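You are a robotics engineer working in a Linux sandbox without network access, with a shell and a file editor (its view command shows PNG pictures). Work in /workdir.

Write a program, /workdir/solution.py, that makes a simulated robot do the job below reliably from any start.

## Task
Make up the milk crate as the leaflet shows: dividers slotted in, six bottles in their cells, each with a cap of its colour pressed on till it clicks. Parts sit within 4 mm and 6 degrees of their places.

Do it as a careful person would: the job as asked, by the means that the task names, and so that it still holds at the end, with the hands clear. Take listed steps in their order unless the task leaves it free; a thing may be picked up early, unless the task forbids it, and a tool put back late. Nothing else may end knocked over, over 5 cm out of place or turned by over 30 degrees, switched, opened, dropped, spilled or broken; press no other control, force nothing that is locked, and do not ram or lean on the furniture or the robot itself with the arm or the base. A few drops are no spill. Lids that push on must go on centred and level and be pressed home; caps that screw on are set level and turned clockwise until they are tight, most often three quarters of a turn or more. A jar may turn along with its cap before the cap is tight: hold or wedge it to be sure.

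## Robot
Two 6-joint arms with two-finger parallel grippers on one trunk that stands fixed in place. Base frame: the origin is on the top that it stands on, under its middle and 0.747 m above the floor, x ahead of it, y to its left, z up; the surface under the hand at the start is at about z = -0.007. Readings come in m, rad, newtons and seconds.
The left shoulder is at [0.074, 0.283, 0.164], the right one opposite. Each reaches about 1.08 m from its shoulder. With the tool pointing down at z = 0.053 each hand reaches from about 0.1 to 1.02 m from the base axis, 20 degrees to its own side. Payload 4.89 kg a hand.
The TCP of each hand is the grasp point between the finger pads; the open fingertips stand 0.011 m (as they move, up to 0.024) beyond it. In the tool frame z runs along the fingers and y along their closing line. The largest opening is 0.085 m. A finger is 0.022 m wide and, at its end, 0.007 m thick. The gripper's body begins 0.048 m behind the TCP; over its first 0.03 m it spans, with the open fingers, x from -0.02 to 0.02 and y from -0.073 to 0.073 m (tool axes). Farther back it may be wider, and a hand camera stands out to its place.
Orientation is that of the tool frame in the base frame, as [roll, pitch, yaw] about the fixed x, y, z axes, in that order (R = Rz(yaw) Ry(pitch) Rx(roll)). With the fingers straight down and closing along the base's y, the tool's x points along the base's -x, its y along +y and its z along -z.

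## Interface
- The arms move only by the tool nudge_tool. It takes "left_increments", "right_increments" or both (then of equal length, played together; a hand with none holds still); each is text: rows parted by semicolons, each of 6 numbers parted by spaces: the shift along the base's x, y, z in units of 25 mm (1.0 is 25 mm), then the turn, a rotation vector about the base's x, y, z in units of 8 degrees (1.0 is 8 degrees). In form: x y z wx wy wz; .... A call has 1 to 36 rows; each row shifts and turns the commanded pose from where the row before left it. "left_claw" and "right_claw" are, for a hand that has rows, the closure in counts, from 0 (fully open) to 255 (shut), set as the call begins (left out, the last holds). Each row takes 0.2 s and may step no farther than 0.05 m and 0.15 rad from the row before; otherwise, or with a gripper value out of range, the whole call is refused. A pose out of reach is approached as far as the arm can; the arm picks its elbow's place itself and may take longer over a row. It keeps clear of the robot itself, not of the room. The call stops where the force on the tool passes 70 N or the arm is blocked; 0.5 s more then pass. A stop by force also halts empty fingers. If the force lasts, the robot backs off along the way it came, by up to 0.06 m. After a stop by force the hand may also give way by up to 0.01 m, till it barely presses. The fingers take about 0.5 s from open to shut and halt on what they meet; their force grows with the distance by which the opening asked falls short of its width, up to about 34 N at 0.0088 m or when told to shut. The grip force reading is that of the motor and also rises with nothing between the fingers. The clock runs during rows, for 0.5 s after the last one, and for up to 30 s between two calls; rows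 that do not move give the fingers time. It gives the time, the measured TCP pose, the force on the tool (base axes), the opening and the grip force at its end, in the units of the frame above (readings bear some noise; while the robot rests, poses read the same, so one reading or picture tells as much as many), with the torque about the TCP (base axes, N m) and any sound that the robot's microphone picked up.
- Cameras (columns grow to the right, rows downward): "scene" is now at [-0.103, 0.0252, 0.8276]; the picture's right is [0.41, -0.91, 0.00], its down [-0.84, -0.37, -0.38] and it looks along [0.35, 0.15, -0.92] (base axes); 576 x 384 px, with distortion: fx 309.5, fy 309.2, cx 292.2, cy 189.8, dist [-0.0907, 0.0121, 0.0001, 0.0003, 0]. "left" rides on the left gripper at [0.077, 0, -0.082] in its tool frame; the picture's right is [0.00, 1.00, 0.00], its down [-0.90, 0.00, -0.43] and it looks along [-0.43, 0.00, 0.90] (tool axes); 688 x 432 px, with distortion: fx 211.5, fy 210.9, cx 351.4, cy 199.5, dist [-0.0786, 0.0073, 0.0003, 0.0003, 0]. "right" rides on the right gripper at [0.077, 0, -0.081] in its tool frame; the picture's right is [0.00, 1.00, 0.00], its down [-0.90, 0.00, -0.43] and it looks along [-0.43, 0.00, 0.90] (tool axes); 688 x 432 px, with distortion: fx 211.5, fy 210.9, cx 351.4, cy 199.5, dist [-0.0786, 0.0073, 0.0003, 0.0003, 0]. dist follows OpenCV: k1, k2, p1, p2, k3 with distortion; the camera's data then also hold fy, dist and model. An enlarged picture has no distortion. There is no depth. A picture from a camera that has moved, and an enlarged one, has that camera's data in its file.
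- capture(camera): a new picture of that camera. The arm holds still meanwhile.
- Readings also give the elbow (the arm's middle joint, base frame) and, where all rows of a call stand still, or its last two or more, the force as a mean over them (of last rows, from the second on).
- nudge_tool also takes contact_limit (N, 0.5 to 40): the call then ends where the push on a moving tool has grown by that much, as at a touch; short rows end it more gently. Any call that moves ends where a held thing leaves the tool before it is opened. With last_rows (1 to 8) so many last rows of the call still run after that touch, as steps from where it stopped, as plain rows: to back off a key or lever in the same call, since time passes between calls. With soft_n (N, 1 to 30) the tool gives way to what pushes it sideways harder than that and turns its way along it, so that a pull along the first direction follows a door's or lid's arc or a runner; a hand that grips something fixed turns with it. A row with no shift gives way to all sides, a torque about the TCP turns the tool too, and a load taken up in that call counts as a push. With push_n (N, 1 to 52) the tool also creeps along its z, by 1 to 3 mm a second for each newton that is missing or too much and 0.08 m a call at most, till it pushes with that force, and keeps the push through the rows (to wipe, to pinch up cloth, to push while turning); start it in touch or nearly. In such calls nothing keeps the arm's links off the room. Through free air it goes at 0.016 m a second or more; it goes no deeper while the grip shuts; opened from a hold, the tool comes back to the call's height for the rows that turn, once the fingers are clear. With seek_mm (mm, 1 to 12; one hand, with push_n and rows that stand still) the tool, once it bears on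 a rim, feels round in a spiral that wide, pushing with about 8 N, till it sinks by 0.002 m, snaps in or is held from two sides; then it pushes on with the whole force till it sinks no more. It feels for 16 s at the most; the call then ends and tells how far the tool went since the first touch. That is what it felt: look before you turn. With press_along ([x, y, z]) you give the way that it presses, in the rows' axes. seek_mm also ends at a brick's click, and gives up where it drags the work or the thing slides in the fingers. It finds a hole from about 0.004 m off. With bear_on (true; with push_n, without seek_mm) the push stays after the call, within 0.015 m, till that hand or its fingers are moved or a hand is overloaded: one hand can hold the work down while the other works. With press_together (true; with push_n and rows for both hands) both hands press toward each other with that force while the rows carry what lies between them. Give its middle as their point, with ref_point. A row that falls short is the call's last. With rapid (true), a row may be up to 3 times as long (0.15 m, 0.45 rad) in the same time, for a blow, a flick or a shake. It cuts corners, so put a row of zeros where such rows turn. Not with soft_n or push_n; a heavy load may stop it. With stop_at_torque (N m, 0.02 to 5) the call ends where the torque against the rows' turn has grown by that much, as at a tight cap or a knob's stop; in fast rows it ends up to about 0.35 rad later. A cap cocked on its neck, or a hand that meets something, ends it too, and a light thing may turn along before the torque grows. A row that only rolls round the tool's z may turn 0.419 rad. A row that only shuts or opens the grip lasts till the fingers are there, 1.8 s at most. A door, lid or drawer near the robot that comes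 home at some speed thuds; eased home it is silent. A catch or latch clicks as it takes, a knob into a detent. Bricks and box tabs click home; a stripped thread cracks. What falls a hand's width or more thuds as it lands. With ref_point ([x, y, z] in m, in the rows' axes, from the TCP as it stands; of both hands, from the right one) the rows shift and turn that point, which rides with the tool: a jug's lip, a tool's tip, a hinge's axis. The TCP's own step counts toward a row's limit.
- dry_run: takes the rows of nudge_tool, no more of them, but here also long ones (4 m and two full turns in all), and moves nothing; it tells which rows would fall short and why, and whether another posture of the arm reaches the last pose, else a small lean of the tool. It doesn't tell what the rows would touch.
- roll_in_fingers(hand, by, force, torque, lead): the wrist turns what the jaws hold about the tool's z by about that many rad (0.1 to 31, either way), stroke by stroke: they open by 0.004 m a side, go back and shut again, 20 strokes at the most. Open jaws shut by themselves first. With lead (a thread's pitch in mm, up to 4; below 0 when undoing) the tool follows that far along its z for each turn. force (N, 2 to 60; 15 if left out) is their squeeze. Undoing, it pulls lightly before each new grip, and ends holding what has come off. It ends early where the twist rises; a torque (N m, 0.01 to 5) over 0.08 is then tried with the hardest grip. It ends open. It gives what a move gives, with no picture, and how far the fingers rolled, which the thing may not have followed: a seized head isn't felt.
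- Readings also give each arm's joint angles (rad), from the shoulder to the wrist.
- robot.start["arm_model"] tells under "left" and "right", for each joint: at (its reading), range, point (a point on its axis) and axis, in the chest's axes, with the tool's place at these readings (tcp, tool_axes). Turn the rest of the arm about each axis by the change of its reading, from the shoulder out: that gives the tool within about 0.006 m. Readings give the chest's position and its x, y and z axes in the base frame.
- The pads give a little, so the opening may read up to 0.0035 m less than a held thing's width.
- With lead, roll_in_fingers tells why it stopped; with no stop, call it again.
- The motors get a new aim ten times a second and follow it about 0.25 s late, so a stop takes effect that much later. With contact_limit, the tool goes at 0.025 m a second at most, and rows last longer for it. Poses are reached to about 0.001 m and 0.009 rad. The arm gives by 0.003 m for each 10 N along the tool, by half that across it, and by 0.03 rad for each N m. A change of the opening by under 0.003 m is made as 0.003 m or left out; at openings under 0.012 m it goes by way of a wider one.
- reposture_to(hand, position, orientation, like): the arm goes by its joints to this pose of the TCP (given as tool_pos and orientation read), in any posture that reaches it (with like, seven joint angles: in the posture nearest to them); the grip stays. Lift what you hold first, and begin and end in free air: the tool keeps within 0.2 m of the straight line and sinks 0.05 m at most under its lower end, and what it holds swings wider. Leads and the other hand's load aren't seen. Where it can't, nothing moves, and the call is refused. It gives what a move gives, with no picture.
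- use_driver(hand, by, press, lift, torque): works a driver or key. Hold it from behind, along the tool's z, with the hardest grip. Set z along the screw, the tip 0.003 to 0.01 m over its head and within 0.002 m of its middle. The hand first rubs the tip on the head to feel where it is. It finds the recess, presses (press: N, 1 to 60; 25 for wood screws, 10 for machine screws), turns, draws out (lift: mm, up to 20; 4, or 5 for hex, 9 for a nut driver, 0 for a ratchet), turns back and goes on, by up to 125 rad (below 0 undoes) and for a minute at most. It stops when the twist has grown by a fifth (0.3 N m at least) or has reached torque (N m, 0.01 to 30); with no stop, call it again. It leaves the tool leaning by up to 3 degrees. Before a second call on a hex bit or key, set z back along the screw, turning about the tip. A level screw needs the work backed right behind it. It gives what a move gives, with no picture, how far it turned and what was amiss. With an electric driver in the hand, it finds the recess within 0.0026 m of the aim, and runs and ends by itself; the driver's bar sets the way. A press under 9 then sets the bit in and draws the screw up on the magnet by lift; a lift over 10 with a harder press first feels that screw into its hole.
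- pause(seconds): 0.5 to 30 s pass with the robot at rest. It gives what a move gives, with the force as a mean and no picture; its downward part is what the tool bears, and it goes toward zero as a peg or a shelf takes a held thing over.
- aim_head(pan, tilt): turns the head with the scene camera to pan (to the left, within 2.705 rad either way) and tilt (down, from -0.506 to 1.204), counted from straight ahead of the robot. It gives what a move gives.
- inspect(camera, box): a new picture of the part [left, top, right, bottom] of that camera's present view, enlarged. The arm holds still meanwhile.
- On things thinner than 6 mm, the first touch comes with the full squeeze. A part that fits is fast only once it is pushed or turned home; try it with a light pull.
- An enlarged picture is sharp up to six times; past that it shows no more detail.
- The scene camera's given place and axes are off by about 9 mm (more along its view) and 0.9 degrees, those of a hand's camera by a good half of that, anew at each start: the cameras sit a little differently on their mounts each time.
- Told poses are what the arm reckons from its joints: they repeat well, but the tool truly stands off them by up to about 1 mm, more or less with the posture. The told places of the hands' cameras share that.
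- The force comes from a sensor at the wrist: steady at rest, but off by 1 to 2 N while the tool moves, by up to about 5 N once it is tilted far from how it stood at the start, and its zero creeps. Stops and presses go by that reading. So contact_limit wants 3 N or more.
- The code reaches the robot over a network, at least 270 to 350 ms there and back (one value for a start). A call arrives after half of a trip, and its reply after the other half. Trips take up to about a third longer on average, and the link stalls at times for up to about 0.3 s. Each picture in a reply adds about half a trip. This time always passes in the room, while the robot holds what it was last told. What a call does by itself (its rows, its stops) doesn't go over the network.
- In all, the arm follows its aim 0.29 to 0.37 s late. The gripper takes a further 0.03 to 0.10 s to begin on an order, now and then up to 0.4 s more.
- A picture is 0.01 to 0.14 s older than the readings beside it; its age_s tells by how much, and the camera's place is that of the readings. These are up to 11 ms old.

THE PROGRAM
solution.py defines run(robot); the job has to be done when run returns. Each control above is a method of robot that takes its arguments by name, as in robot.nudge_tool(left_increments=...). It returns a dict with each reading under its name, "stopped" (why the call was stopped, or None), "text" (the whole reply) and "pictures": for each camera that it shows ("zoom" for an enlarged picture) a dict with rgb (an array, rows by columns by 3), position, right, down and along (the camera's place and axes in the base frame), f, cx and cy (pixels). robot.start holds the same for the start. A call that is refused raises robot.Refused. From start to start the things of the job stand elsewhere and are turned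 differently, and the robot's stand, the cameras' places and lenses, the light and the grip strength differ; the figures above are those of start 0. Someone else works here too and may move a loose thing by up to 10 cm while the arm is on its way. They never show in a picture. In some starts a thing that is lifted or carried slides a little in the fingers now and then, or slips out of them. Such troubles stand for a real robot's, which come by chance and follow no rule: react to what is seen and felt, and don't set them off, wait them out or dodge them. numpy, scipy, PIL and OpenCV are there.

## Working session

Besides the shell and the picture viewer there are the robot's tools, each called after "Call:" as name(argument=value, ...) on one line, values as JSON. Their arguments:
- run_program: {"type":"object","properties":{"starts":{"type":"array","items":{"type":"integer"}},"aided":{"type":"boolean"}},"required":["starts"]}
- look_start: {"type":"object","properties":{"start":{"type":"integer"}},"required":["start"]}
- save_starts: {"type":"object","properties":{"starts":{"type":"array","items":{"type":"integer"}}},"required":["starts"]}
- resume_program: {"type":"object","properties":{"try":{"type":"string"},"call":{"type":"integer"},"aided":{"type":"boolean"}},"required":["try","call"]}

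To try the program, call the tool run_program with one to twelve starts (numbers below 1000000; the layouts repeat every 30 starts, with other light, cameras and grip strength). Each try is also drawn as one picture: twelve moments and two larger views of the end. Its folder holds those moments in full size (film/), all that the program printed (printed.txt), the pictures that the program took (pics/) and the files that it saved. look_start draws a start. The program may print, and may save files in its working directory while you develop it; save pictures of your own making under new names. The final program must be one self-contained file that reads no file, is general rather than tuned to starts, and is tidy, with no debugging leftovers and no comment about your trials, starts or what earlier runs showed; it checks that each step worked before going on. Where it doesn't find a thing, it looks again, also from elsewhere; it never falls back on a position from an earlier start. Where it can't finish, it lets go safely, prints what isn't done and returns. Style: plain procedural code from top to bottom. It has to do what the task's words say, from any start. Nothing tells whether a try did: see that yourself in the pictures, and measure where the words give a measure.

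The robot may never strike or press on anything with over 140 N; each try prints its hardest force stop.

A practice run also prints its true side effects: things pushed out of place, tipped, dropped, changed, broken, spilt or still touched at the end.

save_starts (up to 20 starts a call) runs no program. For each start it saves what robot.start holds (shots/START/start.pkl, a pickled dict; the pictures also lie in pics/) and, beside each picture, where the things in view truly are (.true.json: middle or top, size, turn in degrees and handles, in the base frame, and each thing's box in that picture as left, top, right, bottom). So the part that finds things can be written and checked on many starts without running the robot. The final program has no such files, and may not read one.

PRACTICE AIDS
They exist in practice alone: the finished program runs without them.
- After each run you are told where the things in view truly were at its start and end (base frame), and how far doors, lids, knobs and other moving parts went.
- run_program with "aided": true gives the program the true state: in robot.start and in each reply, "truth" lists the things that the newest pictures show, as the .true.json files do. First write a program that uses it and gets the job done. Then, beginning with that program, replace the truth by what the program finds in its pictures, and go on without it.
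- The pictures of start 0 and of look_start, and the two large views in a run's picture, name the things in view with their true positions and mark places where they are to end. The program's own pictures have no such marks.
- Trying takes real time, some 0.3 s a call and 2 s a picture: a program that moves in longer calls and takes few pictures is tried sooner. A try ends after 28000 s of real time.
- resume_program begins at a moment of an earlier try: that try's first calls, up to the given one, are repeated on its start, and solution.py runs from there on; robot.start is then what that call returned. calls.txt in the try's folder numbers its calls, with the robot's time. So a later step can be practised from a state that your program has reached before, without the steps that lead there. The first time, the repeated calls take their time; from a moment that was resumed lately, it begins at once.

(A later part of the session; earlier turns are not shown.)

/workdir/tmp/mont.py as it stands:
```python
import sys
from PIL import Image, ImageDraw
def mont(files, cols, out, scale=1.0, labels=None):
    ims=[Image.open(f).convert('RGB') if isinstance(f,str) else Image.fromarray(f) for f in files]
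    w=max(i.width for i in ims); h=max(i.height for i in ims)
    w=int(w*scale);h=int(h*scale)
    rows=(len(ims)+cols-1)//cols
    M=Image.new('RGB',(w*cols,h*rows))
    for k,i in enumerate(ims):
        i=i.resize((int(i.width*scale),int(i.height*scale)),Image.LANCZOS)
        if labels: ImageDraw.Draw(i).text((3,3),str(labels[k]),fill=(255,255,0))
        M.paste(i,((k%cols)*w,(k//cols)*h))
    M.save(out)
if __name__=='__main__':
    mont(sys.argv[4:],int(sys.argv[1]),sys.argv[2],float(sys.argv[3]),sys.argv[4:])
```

Call:
run_program(starts=[5059,5060,5061,5062,5063,5064,5065,5066,5067,5069,5050,5044])

```text
start 5059: the program ran to its end; ended at 886 s after 465 calls; force stops 0; side effects: none; picture: runs/048_start5059/film.png
truly, at the start (base frame, m): milk crate middle [0.285, -0.018, 0.029], turned -99.0 degrees; long divider middle [0.411, -0.228, 0.041], turned -90.0 degrees; short divider middle [0.321, -0.229, 0.041], turned -90.0 degrees; short divider middle [0.366, -0.228, 0.041], turned -90.0 degrees; whole milk bottle middle [0.378, 0.325, 0.069], turned -54.0 degrees; whole milk bottle middle [0.157, 0.06, 0.069], turned 146.0 degrees; semi-skimmed milk bottle middle [0.23, 0.223, 0.069], turned 30.0 degrees; semi-skimmed milk bottle middle [0.392, 0.451, 0.069], turned -80.0 degrees; skimmed milk bottle middle [0.331, 0.187, 0.069], turned 18.0 degrees; skimmed milk bottle middle [0.209, 0.392, 0.069], turned -88.0 degrees; blue bottle cap middle [0.406, 0.034, 0.003], turned 174.0 degrees; blue bottle cap middle [0.121, -0.033, 0.003], turned -6.0 degrees; green bottle cap middle [0.277, -0.444, 0.003], turned -144.0 degrees; green bottle cap middle [0.395, -0.393, 0.003], turned -6.0 degrees; red bottle cap middle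 [0.161, -0.212, 0.003], turned -144.0 degrees; red bottle cap middle [0.247, -0.291, 0.003], turned -124.0 degrees
truly, at the end (base frame, m): milk crate middle [0.285, -0.018, 0.029], turned -99.0 degrees; long divider middle [0.285, -0.018, 0.041], turned -99.0 degrees; short divider middle [0.29, 0.014, 0.041], turned -9.0 degrees; short divider middle [0.28, -0.049, 0.041], turned -10.0 degrees; whole milk bottle middle [0.263, 0.051, 0.077], turned -71.0 degrees; whole milk bottle middle [0.327, 0.039, 0.077], turned 124.0 degrees; semi-skimmed milk bottle middle [0.317, -0.025, 0.077], turned 12.0 degrees; semi-skimmed milk bottle middle [0.253, -0.012, 0.077], turned -150.0 degrees; skimmed milk bottle middle [0.243, -0.077, 0.077], turned 5.0 degrees; skimmed milk bottle middle [0.308, -0.087, 0.077], turned -154.0 degrees; blue bottle cap middle [0.263, 0.051, 0.146], turned 179.0 degrees; blue bottle cap middle [0.327, 0.039, 0.146], turned -87.0 degrees; green bottle cap middle [0.253, -0.012, 0.146], turned -143.0 degrees; green bottle cap middle [0.317, -0.025, 0.146], turned 49.0 degrees; red bottle cap middle [0.308, -0.087, 0.146], turned -123.0 degrees; red bottle cap middle [0.243, -0.077, 0.146], turned -150.0 degrees
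The crate is made up.

start 5060: the program ran to its end; ended at 895 s after 442 calls; force stops 0; side effects: none; picture: runs/048_start5060/film.png
truly, at the start (base frame, m): milk crate middle [0.297, 0.033, 0.032], turned -2.0 degrees; long divider middle [0.395, -0.235, 0.044], turned -91.0 degrees; short divider middle [0.305, -0.234, 0.044], turned -91.0 degrees; short divider middle [0.35, -0.235, 0.044], turned -91.0 degrees; whole milk bottle middle [0.239, 0.226, 0.072], turned -30.0 degrees; whole milk bottle middle [0.265, 0.325, 0.072], turned 95.0 degrees; semi-skimmed milk bottle middle [0.142, 0.197, 0.072], turned -48.0 degrees; semi-skimmed milk bottle middle [0.392, 0.392, 0.072], turned -106.0 degrees; skimmed milk bottle middle [0.53, 0.257, 0.072], turned 41.0 degrees; skimmed milk bottle middle [0.432, 0.168, 0.072], turned -127.0 degrees; blue bottle cap middle [0.215, -0.083, 0.006], turned 54.0 degrees; blue bottle cap middle [0.212, -0.195, 0.006], turned -81.0 degrees; green bottle cap middle [0.504, -0.403, 0.006], turned 175.0 degrees; green bottle cap middle [0.402, -0.402, 0.006], turned 144.0 degrees; red bottle cap middle [0.447, -0.061, 0.006], turned 151.0 degrees; red bottle cap middle [0.333, -0.101, 0.006], turned 38.0 degrees
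truly, at the end (base frame, m): milk crate middle [0.298, 0.033, 0.032], turned -2.0 degrees; long divider middle [0.298, 0.033, 0.044], turned -2.0 degrees; short divider middle [0.266, 0.034, 0.044], turned -92.0 degrees; short divider middle [0.33, 0.032, 0.044], turned -92.0 degrees; whole milk bottle middle [0.234, 0.002, 0.08], turned -46.0 degrees; whole milk bottle middle [0.235, 0.067, 0.08], turned 172.0 degrees; semi-skimmed milk bottle middle [0.3, 0.065, 0.08], turned -59.0 degrees; semi-skimmed milk bottle middle [0.298, 0.002, 0.08], turned -167.0 degrees; skimmed milk bottle middle [0.36, 0.0, 0.08], turned -48.0 degrees; skimmed milk bottle middle [0.364, 0.063, 0.08], turned -132.0 degrees; blue bottle cap middle [0.234, 0.002, 0.149], turned 100.0 degrees; blue bottle cap middle [0.235, 0.067, 0.149], turned -58.0 degrees; green bottle cap middle [0.3, 0.065, 0.149], turned -124.0 degrees; green bottle cap middle [0.298, 0.002, 0.149], turned -140.0 degrees; red bottle cap middle [0.364, 0.063, 0.149], turned 169.0 degrees; red bottle cap middle [0.36, 0.0, 0.149], turned 51.0 degrees
The crate is made up.

start 5061: the program ran to its end; ended at 1022 s after 514 calls; force stops 0; side effects: none; picture: runs/048_start5061/film.png
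truly, at the start (base frame, m): milk crate middle [0.29, 0.092, 0.031], turned -81.0 degrees; long divider middle [0.427, -0.16, 0.043], turned -76.0 degrees; short divider middle [0.339, -0.182, 0.043], turned -76.0 degrees; short divider middle [0.383, -0.171, 0.043], turned -76.0 degrees; whole milk bottle middle [0.154, 0.005, 0.071], turned 173.0 degrees; whole milk bottle middle [-0.044, 0.268, 0.071], turned 115.0 degrees; semi-skimmed milk bottle middle [0.225, 0.367, 0.071], turned 102.0 degrees; skimmed milk bottle middle [0.073, 0.085, 0.071], turned 133.0 degrees; skimmed milk bottle middle [0.215, 0.289, 0.071], turned 97.0 degrees; blue bottle cap middle [0.304, -0.454, 0.005], turned 99.0 degrees; blue bottle cap middle [0.446, -0.299, 0.005], turned 78.0 degrees; green bottle cap middle [0.325, -0.065, 0.005], turned -25.0 degrees; green bottle cap middle [0.25, -0.319, 0.005], turned 82.0 degrees; red bottle cap middle [0.24, -0.08, 0.005], turned -127.0 degrees; red bottle cap middle [0.09, -0.143, 0.005], turned -127.0 degrees; leaflet middle [0.822, 0.403, 0.131], turned 101.0 degrees
truly, at the end (base frame, m): milk crate middle [0.29, 0.092, 0.031], turned -81.0 degrees; long divider middle [0.29, 0.092, 0.043], turned -81.0 degrees; short divider middle [0.285, 0.123, 0.043], turned 10.0 degrees; short divider middle [0.295, 0.06, 0.043], turned 10.0 degrees; whole milk bottle middle [0.248, 0.15, 0.079], turned -164.0 degrees; whole milk bottle middle [0.31, 0.159, 0.079], turned 72.0 degrees; semi-skimmed milk bottle middle [0.322, 0.097, 0.079], turned 84.0 degrees; semi-skimmed milk bottle middle [0.258, 0.087, 0.079], turned 112.0 degrees; skimmed milk bottle middle [0.267, 0.023, 0.079], turned 169.0 degrees; skimmed milk bottle middle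 [0.331, 0.034, 0.079], turned 162.0 degrees; blue bottle cap middle [0.248, 0.15, 0.149], turned -58.0 degrees; blue bottle cap middle [0.31, 0.159, 0.149], turned 129.0 degrees; green bottle cap middle [0.322, 0.097, 0.149], turned 0.0 degrees; green bottle cap middle [0.258, 0.087, 0.149], turned 130.0 degrees; red bottle cap middle [0.331, 0.034, 0.149], turned -103.0 degrees; red bottle cap middle [0.267, 0.023, 0.149], turned -99.0 degrees
The crate is made up.

start 5062: the program ran to its end; ended at 884 s after 442 calls; force stops 0; side effects: none; picture: runs/048_start5062/film.png
truly, at the start (base frame, m): milk crate middle [0.396, 0.17, 0.025], turned -177.0 degrees; long divider middle [0.426, -0.164, 0.037], turned -106.0 degrees; short divider middle [0.339, -0.139, 0.037], turned -106.0 degrees; short divider middle [0.382, -0.151, 0.037], turned -106.0 degrees; whole milk bottle middle [0.242, 0.446, 0.065], turned 72.0 degrees; whole milk bottle middle [0.141, 0.028, 0.065], turned -99.0 degrees; semi-skimmed milk bottle middle [0.198, 0.574, 0.065], turned 115.0 degrees; semi-skimmed milk bottle middle [0.468, 0.344, 0.065], turned 149.0 degrees; skimmed milk bottle middle [0.325, 0.349, 0.065], turned -137.0 degrees; skimmed milk bottle middle [0.458, 0.029, 0.065], turned 63.0 degrees; blue bottle cap middle [0.097, -0.167, -0.001], turned 143.0 degrees; blue bottle cap middle [0.367, 0.047, -0.001], turned 69.0 degrees; green bottle cap middle [0.222, -0.268, -0.001], turned -57.0 degrees; green bottle cap middle [0.238, 0.069, -0.001], turned -157.0 degrees; red bottle cap middle [0.186, 0.182, -0.001], turned 7.0 degrees; red bottle cap middle [0.348, -0.027, -0.001], turned 74.0 degrees
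truly, at the end (base frame, m): milk crate middle [0.396, 0.17, 0.025], turned -177.0 degrees; long divider middle [0.397, 0.171, 0.037], turned 3.0 degrees; short divider middle [0.364, 0.169, 0.037], turned -87.0 degrees; short divider middle [0.429, 0.172, 0.037], turned -87.0 degrees; whole milk bottle middle [0.33, 0.199, 0.073], turned 167.0 degrees; whole milk bottle middle [0.336, 0.134, 0.073], turned -64.0 degrees; semi-skimmed milk bottle middle [0.396, 0.203, 0.073], turned -20.0 degrees; semi-skimmed milk bottle middle [0.399, 0.138, 0.073], turned 125.0 degrees; skimmed milk bottle middle [0.461, 0.142, 0.073], turned 179.0 degrees; skimmed milk bottle middle [0.458, 0.206, 0.073], turned 84.0 degrees; blue bottle cap middle [0.33, 0.199, 0.142], turned -135.0 degrees; blue bottle cap middle [0.336, 0.134, 0.142], turned 40.0 degrees; green bottle cap middle [0.399, 0.138, 0.142], turned 7.0 degrees; green bottle cap middle [0.396, 0.203, 0.142], turned -127.0 degrees; red bottle cap middle [0.458, 0.206, 0.142], turned 24.0 degrees; red bottle cap middle [0.461, 0.142, 0.142], turned 108.0 degrees
The crate is made up.

start 5063: the program ran to its end; ended at 828 s after 442 calls; force stops 0; side effects: none; picture: runs/048_start5063/film.png
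truly, at the start (base frame, m): milk crate middle [0.394, -0.035, 0.031], turned 97.0 degrees; long divider middle [0.46, -0.296, 0.043], turned -100.0 degrees; short divider middle [0.371, -0.281, 0.043], turned -100.0 degrees; short divider middle [0.416, -0.289, 0.043], turned -100.0 degrees; whole milk bottle middle [0.541, 0.322, 0.071], turned 89.0 degrees; whole milk bottle middle [0.219, 0.22, 0.071], turned -133.0 degrees; semi-skimmed milk bottle middle [0.324, 0.431, 0.071], turned 46.0 degrees; semi-skimmed milk bottle middle [0.477, 0.174, 0.071], turned 23.0 degrees; skimmed milk bottle middle [0.388, 0.153, 0.071], turned -172.0 degrees; skimmed milk bottle middle [0.26, 0.339, 0.071], turned 108.0 degrees; blue bottle cap middle [0.236, -0.103, 0.005], turned -171.0 degrees; blue bottle cap middle [0.148, -0.016, 0.005], turned -54.0 degrees; green bottle cap middle [0.065, -0.148, 0.005], turned -119.0 degrees; red bottle cap middle [0.241, 0.049, 0.005], turned -17.0 degrees; red bottle cap middle [0.171, -0.229, 0.005], turned -180.0 degrees; divider rack middle [0.416, -0.289, 0.01], turned -100.0 degrees
truly, at the end (base frame, m): milk crate middle [0.393, -0.035, 0.031], turned 97.0 degrees; long divider middle [0.393, -0.036, 0.043], turned -83.0 degrees; short divider middle [0.389, -0.004, 0.043], turned 7.0 degrees; short divider middle [0.397, -0.067, 0.043], turned 7.0 degrees; whole milk bottle middle [0.418, 0.031, 0.079], turned 50.0 degrees; whole milk bottle middle [0.354, 0.022, 0.079], turned -167.0 degrees; semi-skimmed milk bottle middle [0.362, -0.038, 0.079], turned -25.0 degrees; semi-skimmed milk bottle middle [0.425, -0.031, 0.079], turned -10.0 degrees; skimmed milk bottle middle [0.368, -0.104, 0.079], turned 176.0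 degrees; skimmed milk bottle middle [0.432, -0.095, 0.079], turned 97.0 degrees; blue bottle cap middle [0.418, 0.031, 0.148], turned -148.0 degrees; blue bottle cap middle [0.354, 0.022, 0.148], turned -77.0 degrees; green bottle cap middle [0.362, -0.038, 0.148], turned 13.0 degrees; green bottle cap middle [0.425, -0.031, 0.148], turned -141.0 degrees; red bottle cap middle [0.432, -0.095, 0.148], turned -8.0 degrees; red bottle cap middle [0.368, -0.104, 0.148], turned -159.0 degrees
The crate is made up.

start 5064: the program ran to its end; ended at 864 s after 441 calls; force stops 0; side effects: none; picture: runs/048_start5064/film.png
truly, at the start (base frame, m): milk crate middle [0.385, 0.083, 0.032], turned -94.0 degrees; long divider middle [0.33, -0.179, 0.044], turned -101.0 degrees; short divider middle [0.242, -0.162, 0.044], turned -101.0 degrees; short divider middle [0.286, -0.17, 0.044], turned -101.0 degrees; whole milk bottle middle [0.25, 0.429, 0.072], turned 18.0 degrees; whole milk bottle middle [0.212, 0.14, 0.072], turned -169.0 degrees; semi-skimmed milk bottle middle [0.285, 0.514, 0.072], turned -89.0 degrees; semi-skimmed milk bottle middle [0.415, 0.418, 0.072], turned 15.0 degrees; skimmed milk bottle middle [0.17, 0.241, 0.072], turned 169.0 degrees; skimmed milk bottle middle [0.32, 0.286, 0.072], turned 167.0 degrees; blue bottle cap middle [0.009, -0.297, 0.006], turned 131.0 degrees; blue bottle cap middle [0.269, -0.057, 0.006], turned -70.0 degrees; green bottle cap middle [0.107, 0.072, 0.006], turned -50.0 degrees; green bottle cap middle [0.081, -0.076, 0.006], turned 83.0 degrees; red bottle cap middle [0.071, -0.218, 0.006], turned 1.0 degrees; red bottle cap middle [0.207, 0.001, 0.006], turned -25.0 degrees
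truly, at the end (base frame, m): milk crate middle [0.386, 0.083, 0.032], turned -94.0 degrees; long divider middle [0.386, 0.083, 0.044], turned -94.0 degrees; short divider middle [0.389, 0.115, 0.044], turned -4.0 degrees; short divider middle [0.384, 0.052, 0.044], turned -4.0 degrees; whole milk bottle middle [0.424, 0.143, 0.08], turned -165.0 degrees; whole milk bottle middle [0.358, 0.149, 0.08], turned -160.0 degrees; semi-skimmed milk bottle middle [0.418, 0.081, 0.08], turned -157.0 degrees; semi-skimmed milk bottle middle [0.354, 0.086, 0.08], turned -52.0 degrees; skimmed milk bottle middle [0.414, 0.017, 0.08], turned 68.0 degrees; skimmed milk bottle middle [0.351, 0.02, 0.08], turned 138.0 degrees; blue bottle cap middle [0.358, 0.149, 0.149], turned -113.0 degrees; blue bottle cap middle [0.424, 0.143, 0.149], turned -32.0 degrees; green bottle cap middle [0.418, 0.081, 0.149], turned 3.0 degrees; green bottle cap middle [0.354, 0.086, 0.149], turned -168.0 degrees; red bottle cap middle [0.351, 0.02, 0.149], turned 53.0 degrees; red bottle cap middle [0.414, 0.017, 0.149], turned -27.0 degrees
The crate is made up.

start 5065: the program ran to its end; ended at 859 s after 444 calls; force stops 0; side effects: none; picture: runs/048_start5065/film.png
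truly, at the start (base frame, m): milk crate middle [0.236, -0.101, 0.027], turned -62.0 degrees; long divider middle [0.486, -0.223, 0.039], turned -57.0 degrees; short divider middle [0.41, -0.272, 0.039], turned -57.0 degrees; short divider middle [0.448, -0.248, 0.039], turned -57.0 degrees; whole milk bottle middle [0.099, 0.064, 0.067], turned 53.0 degrees; whole milk bottle middle [0.035, -0.097, 0.067], turned -49.0 degrees; semi-skimmed milk bottle middle [0.041, 0.144, 0.067], turned -152.0 degrees; semi-skimmed milk bottle middle [-0.055, -0.13, 0.067], turned 149.0 degrees; skimmed milk bottle middle [0.21, 0.27, 0.067], turned 179.0 degrees; skimmed milk bottle middle [0.382, -0.084, 0.067], turned 39.0 degrees; blue bottle cap middle [0.296, 0.061, 0.001], turned -118.0 degrees; blue bottle cap middle [0.222, -0.385, 0.001], turned 27.0 degrees; green bottle cap middle [0.304, -0.329, 0.001], turned 140.0 degrees; green bottle cap middle [0.335, -0.525, 0.001], turned 57.0 degrees; red bottle cap middle [0.107, -0.208, 0.001], turned 133.0 degrees; red bottle cap middle [0.129, -0.289, 0.001], turned -27.0 degrees
truly, at the end (base frame, m): milk crate middle [0.236, -0.101, 0.027], turned -62.0 degrees; long divider middle [0.237, -0.101, 0.039], turned -61.0 degrees; short divider middle [0.222, -0.072, 0.039], turned 29.0 degrees; short divider middle [0.252, -0.13, 0.039], turned -151.0 degrees; whole milk bottle middle [0.232, -0.029, 0.075], turned 64.0 degrees; whole milk bottle middle [0.179, -0.061, 0.075], turned 9.0 degrees; semi-skimmed milk bottle middle [0.265, -0.085, 0.075], turned -137.0 degrees; semi-skimmed milk bottle middle [0.209, -0.117, 0.075], turned 117.0 degrees; skimmed milk bottle middle [0.294, -0.142, 0.075], turned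 -171.0 degrees; skimmed milk bottle middle [0.237, -0.172, 0.075], turned 30.0 degrees; blue bottle cap middle [0.232, -0.029, 0.144], turned -119.0 degrees; blue bottle cap middle [0.179, -0.061, 0.144], turned 55.0 degrees; green bottle cap middle [0.209, -0.117, 0.144], turned 107.0 degrees; green bottle cap middle [0.265, -0.085, 0.144], turned 117.0 degrees; red bottle cap middle [0.294, -0.142, 0.144], turned 148.0 degrees; red bottle cap middle [0.237, -0.172, 0.144], turned -27.0 degrees
The crate is made up.

start 5066: the program ran to its end; ended at 881 s after 449 calls; force stops 0; side effects: none; picture: runs/048_start5066/film.png
truly, at the start (base frame, m): milk crate middle [0.275, -0.046, 0.033], turned -95.0 degrees; long divider middle [0.32, -0.34, 0.045], turned -112.0 degrees; short divider middle [0.237, -0.306, 0.045], turned -112.0 degrees; short divider middle [0.278, -0.323, 0.045], turned -112.0 degrees; whole milk bottle middle [0.303, 0.466, 0.073], turned -74.0 degrees; whole milk bottle middle [0.333, 0.121, 0.073], turned 144.0 degrees; semi-skimmed milk bottle middle [0.218, 0.321, 0.073], turned 58.0 degrees; semi-skimmed milk bottle middle [0.388, 0.372, 0.073], turned -23.0 degrees; skimmed milk bottle middle [0.256, 0.215, 0.073], turned 93.0 degrees; skimmed milk bottle middle [0.366, 0.232, 0.073], turned -95.0 degrees; blue bottle cap middle [0.039, -0.088, 0.007], turned 2.0 degrees; blue bottle cap middle [0.136, -0.151, 0.007], turned -31.0 degrees; green bottle cap middle [0.408, -0.321, 0.007], turned -24.0 degrees; green bottle cap middle [0.125, -0.253, 0.007], turned -163.0 degrees; red bottle cap middle [0.104, 0.054, 0.007], turned 117.0 degrees; red bottle cap middle [0.4, -0.144, 0.007], turned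 -119.0 degrees
truly, at the end (base frame, m): milk crate middle [0.274, -0.046, 0.033], turned -95.0 degrees; long divider middle [0.274, -0.046, 0.045], turned -95.0 degrees; short divider middle [0.277, -0.015, 0.045], turned -5.0 degrees; short divider middle [0.271, -0.077, 0.045], turned -6.0 degrees; whole milk bottle middle [0.248, 0.021, 0.081], turned -170.0 degrees; whole milk bottle middle [0.312, 0.014, 0.081], turned 124.0 degrees; semi-skimmed milk bottle middle [0.307, -0.048, 0.081], turned 113.0 degrees; semi-skimmed milk bottle middle [0.242, -0.042, 0.081], turned -91.0 degrees; skimmed milk bottle middle [0.238, -0.104, 0.081], turned 56.0 degrees; skimmed milk bottle middle [0.3, -0.112, 0.081], turned -132.0 degrees; blue bottle cap middle [0.248, 0.021, 0.15], turned 14.0 degrees; blue bottle cap middle [0.312, 0.014, 0.15], turned 7.0 degrees; green bottle cap middle [0.242, -0.042, 0.15], turned -14.0 degrees; green bottle cap middle [0.307, -0.048, 0.15], turned -140.0 degrees; red bottle cap middle [0.238, -0.104, 0.15], turned 94.0 degrees; red bottle cap middle [0.3, -0.112, 0.15], turned -129.0 degrees
The crate is made up.

start 5067: the program ran to its end; ended at 867 s after 442 calls; force stops 0; side effects: none; picture: runs/048_start5067/film.png
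truly, at the start (base frame, m): milk crate middle [0.317, -0.027, 0.023], turned -87.0 degrees; long divider middle [0.492, -0.338, 0.035], turned -92.0 degrees; short divider middle [0.402, -0.335, 0.035], turned -92.0 degrees; short divider middle [0.447, -0.336, 0.035], turned -92.0 degrees; whole milk bottle middle [0.137, -0.059, 0.063], turned 27.0 degrees; whole milk bottle middle [0.471, 0.201, 0.063], turned 151.0 degrees; semi-skimmed milk bottle middle [0.302, 0.308, 0.063], turned 134.0 degrees; semi-skimmed milk bottle middle [0.134, 0.179, 0.063], turned -33.0 degrees; skimmed milk bottle middle [0.324, 0.159, 0.063], turned 168.0 degrees; skimmed milk bottle middle [0.462, -0.065, 0.063], turned -166.0 degrees; blue bottle cap middle [0.139, -0.278, -0.003], turned 61.0 degrees; blue bottle cap middle [0.419, -0.198, -0.003], turned 95.0 degrees; green bottle cap middle [0.277, -0.316, -0.003], turned 1.0 degrees; green bottle cap middle [0.332, -0.45, -0.003], turned -125.0 degrees; red bottle cap middle [0.173, -0.147, -0.003], turned -165.0 degrees; leaflet middle [0.629, -0.09, 0.123], turned -88.0 degrees
truly, at the end (base frame, m): milk crate middle [0.318, -0.027, 0.023], turned -87.0 degrees; long divider middle [0.318, -0.028, 0.035], turned -88.0 degrees; short divider middle [0.317, 0.005, 0.035], turned 2.0 degrees; short divider middle [0.32, -0.06, 0.035], turned 2.0 degrees; whole milk bottle middle [0.348, 0.039, 0.071], turned -4.0 degrees; whole milk bottle middle [0.283, 0.035, 0.071], turned 138.0 degrees; semi-skimmed milk bottle middle [0.284, -0.03, 0.071], turned 123.0 degrees; semi-skimmed milk bottle middle [0.35, -0.027, 0.071], turned -56.0 degrees; skimmed milk bottle middle [0.288, -0.092, 0.071], turned 153.0 degrees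; skimmed milk bottle middle [0.352, -0.09, 0.071], turned 119.0 degrees; blue bottle cap middle [0.283, 0.035, 0.14], turned 64.0 degrees; blue bottle cap middle [0.348, 0.039, 0.14], turned 128.0 degrees; green bottle cap middle [0.284, -0.03, 0.14], turned 20.0 degrees; green bottle cap middle [0.35, -0.027, 0.14], turned -44.0 degrees; red bottle cap middle [0.288, -0.092, 0.14], turned 131.0 degrees; red bottle cap middle [0.352, -0.09, 0.14], turned -175.0 degrees
The crate is made up.

start 5069: the program ran to its end; ended at 911 s after 452 calls; force stops 0; side effects: none; picture: runs/048_start5069/film.png
truly, at the start (base frame, m): milk crate middle [0.345, -0.146, 0.03], turned -178.0 degrees; long divider middle [0.437, -0.393, 0.042], turned -87.0 degrees; short divider middle [0.347, -0.398, 0.042], turned -87.0 degrees; short divider middle [0.392, -0.396, 0.042], turned -87.0 degrees; whole milk bottle middle [0.177, 0.033, 0.07], turned 39.0 degrees; whole milk bottle middle [0.317, 0.102, 0.07], turned 85.0 degrees; semi-skimmed milk bottle middle [0.022, 0.151, 0.07], turned -64.0 degrees; semi-skimmed milk bottle middle [0.492, 0.267, 0.07], turned -163.0 degrees; skimmed milk bottle middle [0.267, 0.22, 0.07], turned 159.0 degrees; skimmed milk bottle middle [0.377, -0.007, 0.07], turned 145.0 degrees; blue bottle cap middle [0.127, -0.237, 0.004], turned -93.0 degrees; blue bottle cap middle [0.154, -0.139, 0.004], turned -175.0 degrees; green bottle cap middle [0.213, -0.42, 0.004], turned -15.0 degrees; green bottle cap middle [0.207, -0.533, 0.004], turned 0.0 degrees; red bottle cap middle [0.257, -0.036, 0.004], turned 93.0 degrees; red bottle cap middle [0.29, -0.585, 0.004], turned -171.0 degrees
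truly, at the end (base frame, m): milk crate middle [0.346, -0.147, 0.03], turned -179.0 degrees; long divider middle [0.345, -0.146, 0.042], turned 1.0 degrees; short divider middle [0.313, -0.147, 0.042], turned -89.0 degrees; short divider middle [0.377, -0.146, 0.042], turned -89.0 degrees; whole milk bottle middle [0.283, -0.182, 0.078], turned 44.0 degrees; whole milk bottle middle [0.282, -0.116, 0.078], turned 67.0 degrees; semi-skimmed milk bottle middle [0.348, -0.18, 0.078], turned -48.0 degrees; semi-skimmed milk bottle middle [0.345, -0.116, 0.078], turned 108.0 degrees; skimmed milk bottle middle [0.411, -0.178, 0.078], turned 119.0 degrees; skimmed milk bottle middle [0.409, -0.114, 0.078], turned -141.0 degrees; blue bottle cap middle [0.282, -0.116, 0.147], turned -83.0 degrees; blue bottle cap middle [0.283, -0.182, 0.147], turned -174.0 degrees; green bottle cap middle [0.345, -0.116, 0.147], turned -50.0 degrees; green bottle cap middle [0.348, -0.18, 0.147], turned 49.0 degrees; red bottle cap middle [0.411, -0.178, 0.147], turned 80.0 degrees; red bottle cap middle [0.409, -0.114, 0.147], turned -64.0 degrees
The crate is made up.

start 5050: the program ran to its end; ended at 901 s after 460 calls; force stops 0; side effects: none; picture: runs/048_start5050/film.png
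truly, at the start (base frame, m): milk crate middle [0.367, 0.088, 0.027], turned 39.0 degrees; long divider middle [0.449, -0.186, 0.039], turned -94.0 degrees; short divider middle [0.359, -0.18, 0.039], turned -94.0 degrees; short divider middle [0.404, -0.183, 0.039], turned -94.0 degrees; whole milk bottle middle [0.248, 0.417, 0.067], turned -20.0 degrees; whole milk bottle middle [0.166, 0.131, 0.067], turned 25.0 degrees; semi-skimmed milk bottle middle [0.305, 0.277, 0.067], turned 63.0 degrees; semi-skimmed milk bottle middle [0.447, 0.537, 0.067], turned 25.0 degrees; skimmed milk bottle middle [0.334, 0.369, 0.067], turned 77.0 degrees; skimmed milk bottle middle [0.512, 0.345, 0.067], turned -60.0 degrees; blue bottle cap middle [0.203, -0.312, 0.001], turned 1.0 degrees; blue bottle cap middle [0.073, 0.082, 0.001], turned -148.0 degrees; green bottle cap middle [0.162, -0.155, 0.001], turned 21.0 degrees; green bottle cap middle [0.077, -0.214, 0.001], turned -26.0 degrees; red bottle cap middle [0.246, -0.237, 0.001], turned -34.0 degrees; red bottle cap middle [0.181, -0.053, 0.001], turned -48.0 degrees
truly, at the end (base frame, m): milk crate middle [0.368, 0.088, 0.027], turned 39.0 degrees; long divider middle [0.367, 0.088, 0.039], turned -142.0 degrees; short divider middle [0.393, 0.108, 0.039], turned -52.0 degrees; short divider middle [0.342, 0.068, 0.039], turned 129.0 degrees; whole milk bottle middle [0.436, 0.102, 0.075], turned 45.0 degrees; whole milk bottle middle [0.398, 0.153, 0.075], turned 30.0 degrees; semi-skimmed milk bottle middle [0.387, 0.065, 0.075], turned 42.0 degrees; semi-skimmed milk bottle middle [0.347, 0.113, 0.075], turned -43.0 degrees; skimmed milk bottle middle [0.297, 0.073, 0.075], turned 45.0 degrees; skimmed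 milk bottle middle [0.337, 0.022, 0.075], turned -120.0 degrees; blue bottle cap middle [0.436, 0.102, 0.145], turned 38.0 degrees; blue bottle cap middle [0.398, 0.153, 0.145], turned -62.0 degrees; green bottle cap middle [0.387, 0.065, 0.145], turned 73.0 degrees; green bottle cap middle [0.347, 0.113, 0.145], turned 13.0 degrees; red bottle cap middle [0.297, 0.073, 0.145], turned 8.0 degrees; red bottle cap middle [0.337, 0.022, 0.145], turned -22.0 degrees
The crate is made up.

start 5044: the program ran to its end; ended at 1007 s after 493 calls; force stops 0; side effects: none; picture: runs/048_start5044/film.png
truly, at the start (base frame, m): milk crate middle [0.263, 0.161, 0.029], turned -174.0 degrees; long divider middle [0.399, -0.111, 0.041], turned -60.0 degrees; short divider middle [0.32, -0.155, 0.041], turned -60.0 degrees; short divider middle [0.36, -0.133, 0.041], turned -60.0 degrees; whole milk bottle middle [0.427, 0.414, 0.069], turned 95.0 degrees; whole milk bottle middle [0.233, 0.306, 0.069], turned -99.0 degrees; semi-skimmed milk bottle middle [0.078, 0.165, 0.069], turned 24.0 degrees; semi-skimmed milk bottle middle [0.228, 0.438, 0.069], turned 13.0 degrees; skimmed milk bottle middle [-0.113, 0.239, 0.024], turned 98.0 degrees; blue bottle cap middle [0.184, -0.203, 0.003], turned -104.0 degrees; blue bottle cap middle [0.289, 0.036, 0.003], turned 67.0 degrees; green bottle cap middle [0.382, 0.04, 0.003], turned 104.0 degrees; green bottle cap middle [0.27, -0.312, 0.003], turned 148.0 degrees; red bottle cap middle [0.209, -0.049, 0.003], turned -12.0 degrees; red bottle cap middle [0.094, -0.061, 0.003], turned 31.0 degrees; leaflet middle [0.555, 0.106, 0.128], turned -84.0 degrees
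truly, at the end (base frame, m): milk crate middle [0.263, 0.161, 0.029], turned -174.0 degrees; long divider middle [0.263, 0.161, 0.041], turned 6.0 degrees; short divider middle [0.232, 0.158, 0.041], turned -85.0 degrees; short divider middle [0.296, 0.164, 0.041], turned -83.0 degrees; whole milk bottle middle [0.202, 0.123, 0.077], turned 64.0 degrees; whole milk bottle middle [0.197, 0.186, 0.077], turned -106.0 degrees; semi-skimmed milk bottle middle [0.265, 0.128, 0.077], turned 42.0 degrees; semi-skimmed milk bottle middle [0.26, 0.194, 0.077], turned 80.0 degrees; skimmed milk bottle middle [0.322, 0.199, 0.077], turned 9.0 degrees; skimmed milk bottle middle [0.33, 0.135, 0.077], turned -144.0 degrees; blue bottle cap middle [0.197, 0.186, 0.146], turned -66.0 degrees; blue bottle cap middle [0.202, 0.123, 0.146], turned 40.0 degrees; green bottle cap middle [0.26, 0.194, 0.146], turned 96.0 degrees; green bottle cap middle [0.265, 0.128, 0.146], turned 177.0 degrees; red bottle cap middle [0.322, 0.199, 0.146], turned 11.0 degrees; red bottle cap middle [0.33, 0.135, 0.146], turned -36.0 degrees
The crate is made up.
```

```bash
cd /workdir && cp solution.py tmp/clean_048.py && cat > tmp/chk.py <<'E'
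import sys,numpy as np
for l in sys.stdin:
    v=np.array(l.split(),float); s,c,a=int(v[0]),v[1:3],np.radians(v[3]); P=v[4:].reshape(-1,2)-c
    P=P@np.array([[np.cos(a),-np.sin(a)],[np.sin(a),np.cos(a)]]); P*=np.sign(-P[3,0])
    T=np.array([[0,0]]+[[32*np.sign(p[0]),0] for p in P[1:3]]+[[x,32*np.sign(p[1])] for x,p in zip([-64,-64,0,0,64,64],P[3:])])
    e=np.linalg.norm(P-T,axis=1); print(s,'dividers %.1f bottles %.1f'%(e[:3].max(),e[3:].max()))
E
python tmp/chk.py <<'E'
5059 285 -18 -99 285 -18 290 14 280 -49 263 51 327 39 317 -25 253 -12 243 -77 308 -87
5060 298 33 -2 298 33 266 34 330 32 234 2 235 67 300 65 298 2 360 0 364 63
5061 290 92 -81 290 92 285 123 295 60 248 150 310 159 322 97 258 87 267 23 331 34
5062 396 170 -177 397 171 364 169 429 172 330 199 336 134 396 203 399 138 461 142 458 206
5063 393 -35 97 393 -36 389 -4 397 -67 418 31 354 22 362 -38 425 -31 368 -104 432 -95
5064 386 83 -94 386 83 389 115 384 52 424 143 358 149 418 81 354 86 414 17 351 20
5065 236 -101 -62 237 -101 222 -72 252 -130 232 -29 179 -61 265 -85 209 -117 294 -142 237 -172
5066 274 -46 -95 274 -46 277 -15 271 -77 248 21 312 14 307 -48 242 -42 238 -104 300 -112
5067 318 -27 -87 318 -28 317 5 320 -60 348 39 283 35 284 -30 350 -27 288 -92 352 -90
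5069 346 -147 -179 345 -146 313 -147 377 -146 283 -182 282 -116 348 -180 345 -116 411 -178 409 -114
5050 368 88 39 367 88 393 108 342 68 436 102 398 153 387 65 347 113 297 73 337 22
5044 263 161 -174 263 161 232 158 296 164 202 123 197 186 265 128 260 194 322 199 330 135
E
python tmp/mont.py 6 tmp/m1.png 0.4 $(ls runs/048_start5063/pics/*zoom.png | head -12) $(ls runs/048_start5067/pics/*zoom.png | head -12)
```

```text
5059 dividers 0.6 bottles 2.0
5060 dividers 0.1 bottles 1.7
5061 dividers 0.6 bottles 2.0
5062 dividers 1.4 bottles 2.3
5063 dividers 1.0 bottles 2.7
5064 dividers 1.0 bottles 2.3
5065 dividers 1.3 bottles 2.3
5066 dividers 0.9 bottles 3.3
5067 dividers 1.1 bottles 2.4
5069 dividers 1.4 bottles 1.9
5050 dividers 1.1 bottles 2.3
5044 dividers 1.2 bottles 1.8
```

View /workdir/tmp/m1.png

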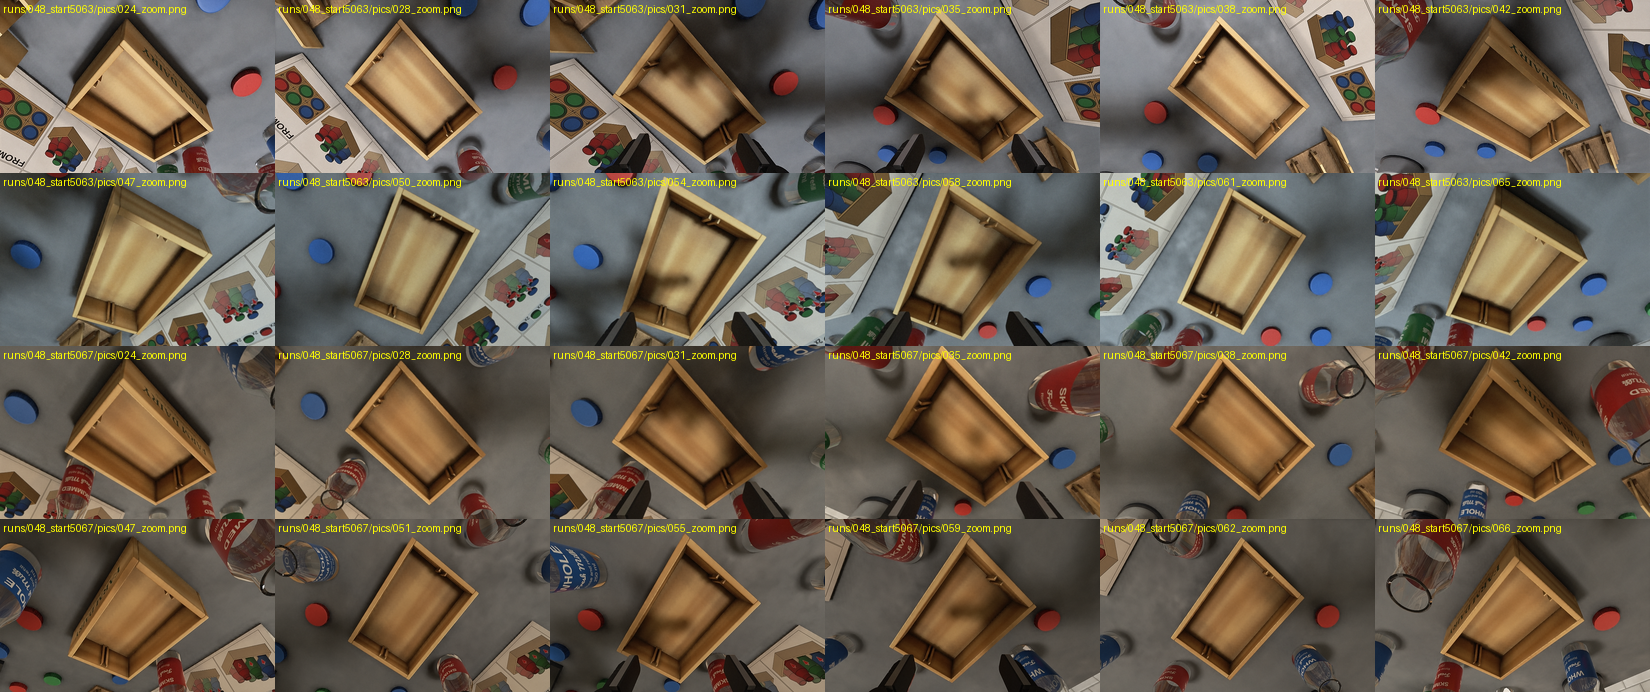

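View /workdir/runs/048_start5061/film.png

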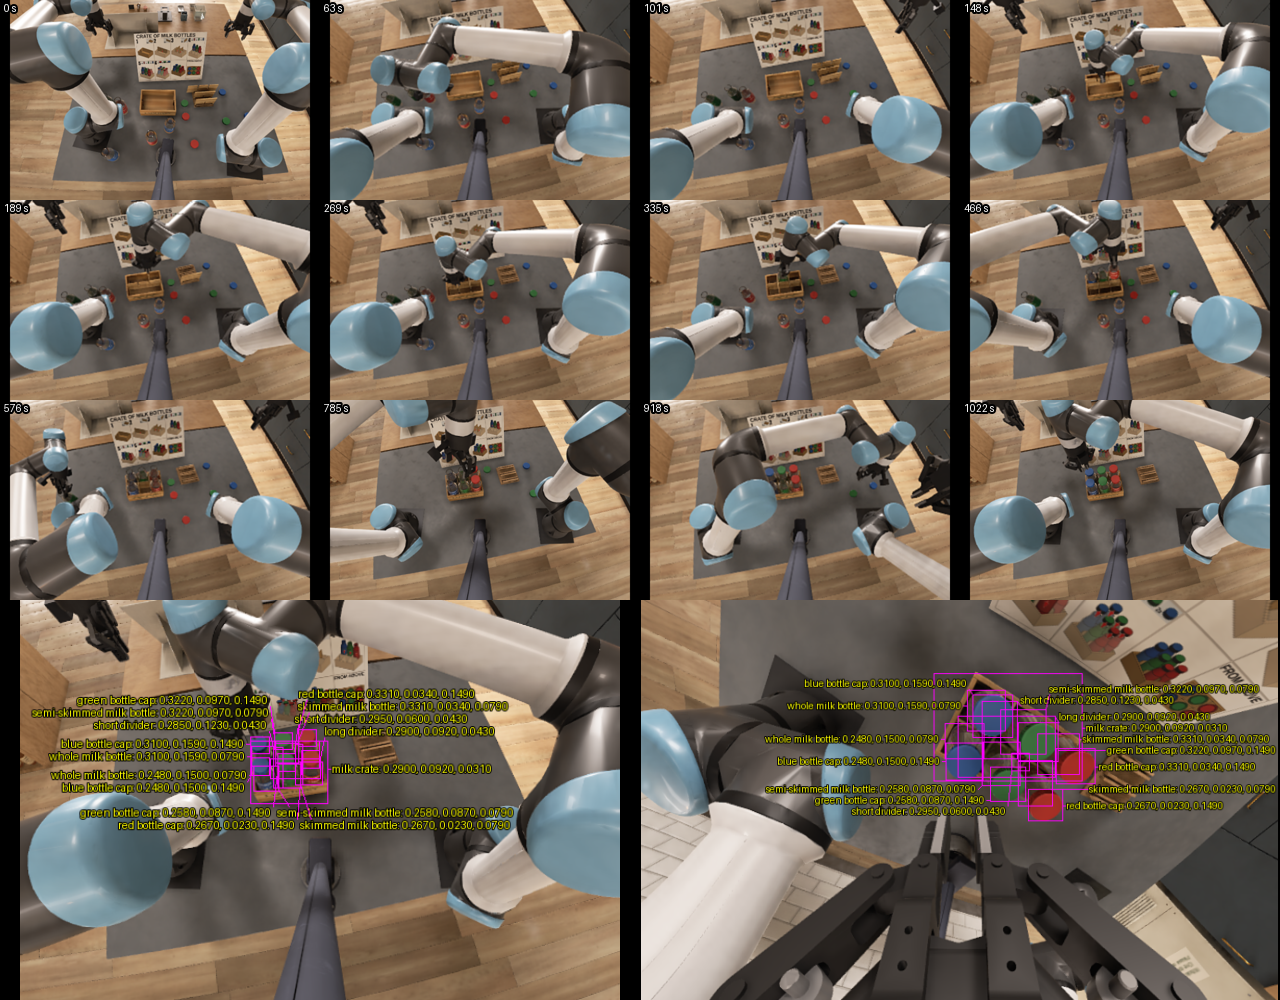

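```bash
cd /workdir && cmp solution.py tmp/clean_048.py && echo same && wc -l solution.py && ls && ls -d tries/* runs/* 2>/dev/null | tail -20
```

```text
same
1725 solution.py
dev
dev_bak1
dev_bak2
dev_bak3
dev_bak4
dev_bak5
mk.sh
pics
runs
shots
solution.py
start0
tmp
runs/047_start5014
runs/047_start5022
runs/047_start5023
runs/047_start5024
runs/047_start5025
runs/047_start5026
runs/047_start5027
runs/047_start5029
runs/048_start5044
runs/048_start5050
runs/048_start5059
runs/048_start5060
runs/048_start5061
runs/048_start5062
runs/048_start5063
runs/048_start5064
runs/048_start5065
runs/048_start5066
runs/048_start5067
runs/048_start5069
```

```bash
cd /workdir && find . -maxdepth 3 -name calls.txt | sort | tail -14; grep -n "print(" solution.py
```

```text
./runs/047_start5027/calls.txt
./runs/047_start5029/calls.txt
./runs/048_start5044/calls.txt
./runs/048_start5050/calls.txt
./runs/048_start5059/calls.txt
./runs/048_start5060/calls.txt
./runs/048_start5061/calls.txt
./runs/048_start5062/calls.txt
./runs/048_start5063/calls.txt
./runs/048_start5064/calls.txt
./runs/048_start5065/calls.txt
./runs/048_start5066/calls.txt
./runs/048_start5067/calls.txt
./runs/048_start5069/calls.txt
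1715:        print("The robot refused a move:", refusal)
1721:        print("Not done: the crate was not found.")
1723:        print("Not done:", ", ".join(f"{place.colour} {place.kind}" for step in steps_left(job) for place in step))
1725:        print("The crate is made up.")
```

```bash
cd /workdir && for d in runs/048_*; do echo "$d: $(wc -l < $d/calls.txt) calls; $(tail -1 $d/calls.txt | cut -c1-80); $(cat $d/printed.txt | tr '\n' ' ')"; done; head -30 runs/048_start5061/calls.txt | cut -c1-200; ls runs/048_start5061
```

```text
runs/048_start5044: 493 calls; 493 1006.9 s nudge_tool; The crate is made up. 
runs/048_start5050: 460 calls; 460 900.9 s nudge_tool; The crate is made up. 
runs/048_start5059: 465 calls; 465 885.9 s nudge_tool; The crate is made up. 
runs/048_start5060: 442 calls; 442 894.7 s nudge_tool; The crate is made up. 
runs/048_start5061: 514 calls; 514 1022.1 s nudge_tool; The crate is made up. 
runs/048_start5062: 442 calls; 442 884.2 s nudge_tool; The crate is made up. 
runs/048_start5063: 442 calls; 442 827.7 s nudge_tool; The crate is made up. 
runs/048_start5064: 441 calls; 441 863.7 s nudge_tool; The crate is made up. 
runs/048_start5065: 444 calls; 444 858.9 s nudge_tool; The crate is made up. 
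runs/048_start5066: 449 calls; 449 880.8 s nudge_tool; The crate is made up. 
runs/048_start5067: 442 calls; 442 866.8 s nudge_tool; The crate is made up. 
runs/048_start5069: 452 calls; 452 910.7 s nudge_tool; The crate is made up. 
1 1.4 s aim_head
2 3.2 s nudge_tool
3 5.2 s nudge_tool
4 6.9 s nudge_tool
5 9.3 s nudge_tool
6 9.6 s capture
7 10.2 s capture
8 10.7 s capture
9 13.2 s nudge_tool
10 13.5 s capture
11 16.7 s nudge_tool
12 17.0 s capture
13 19.4 s nudge_tool
14 19.7 s capture
15 23.2 s nudge_tool
16 23.5 s capture
17 54.4 s nudge_tool
18 54.7 s capture
19 55.2 s inspect
20 58.9 s nudge_tool
21 62.5 s nudge_tool
22 62.8 s capture
23 63.3 s inspect
24 65.5 s nudge_tool
25 65.8 s capture
26 66.3 s inspect
27 68.7 s nudge_tool
28 69.0 s capture
29 69.4 s inspect
30 75.4 s nudge_tool
calls.txt
film
film.png
pics
printed.txt
solution.py
```

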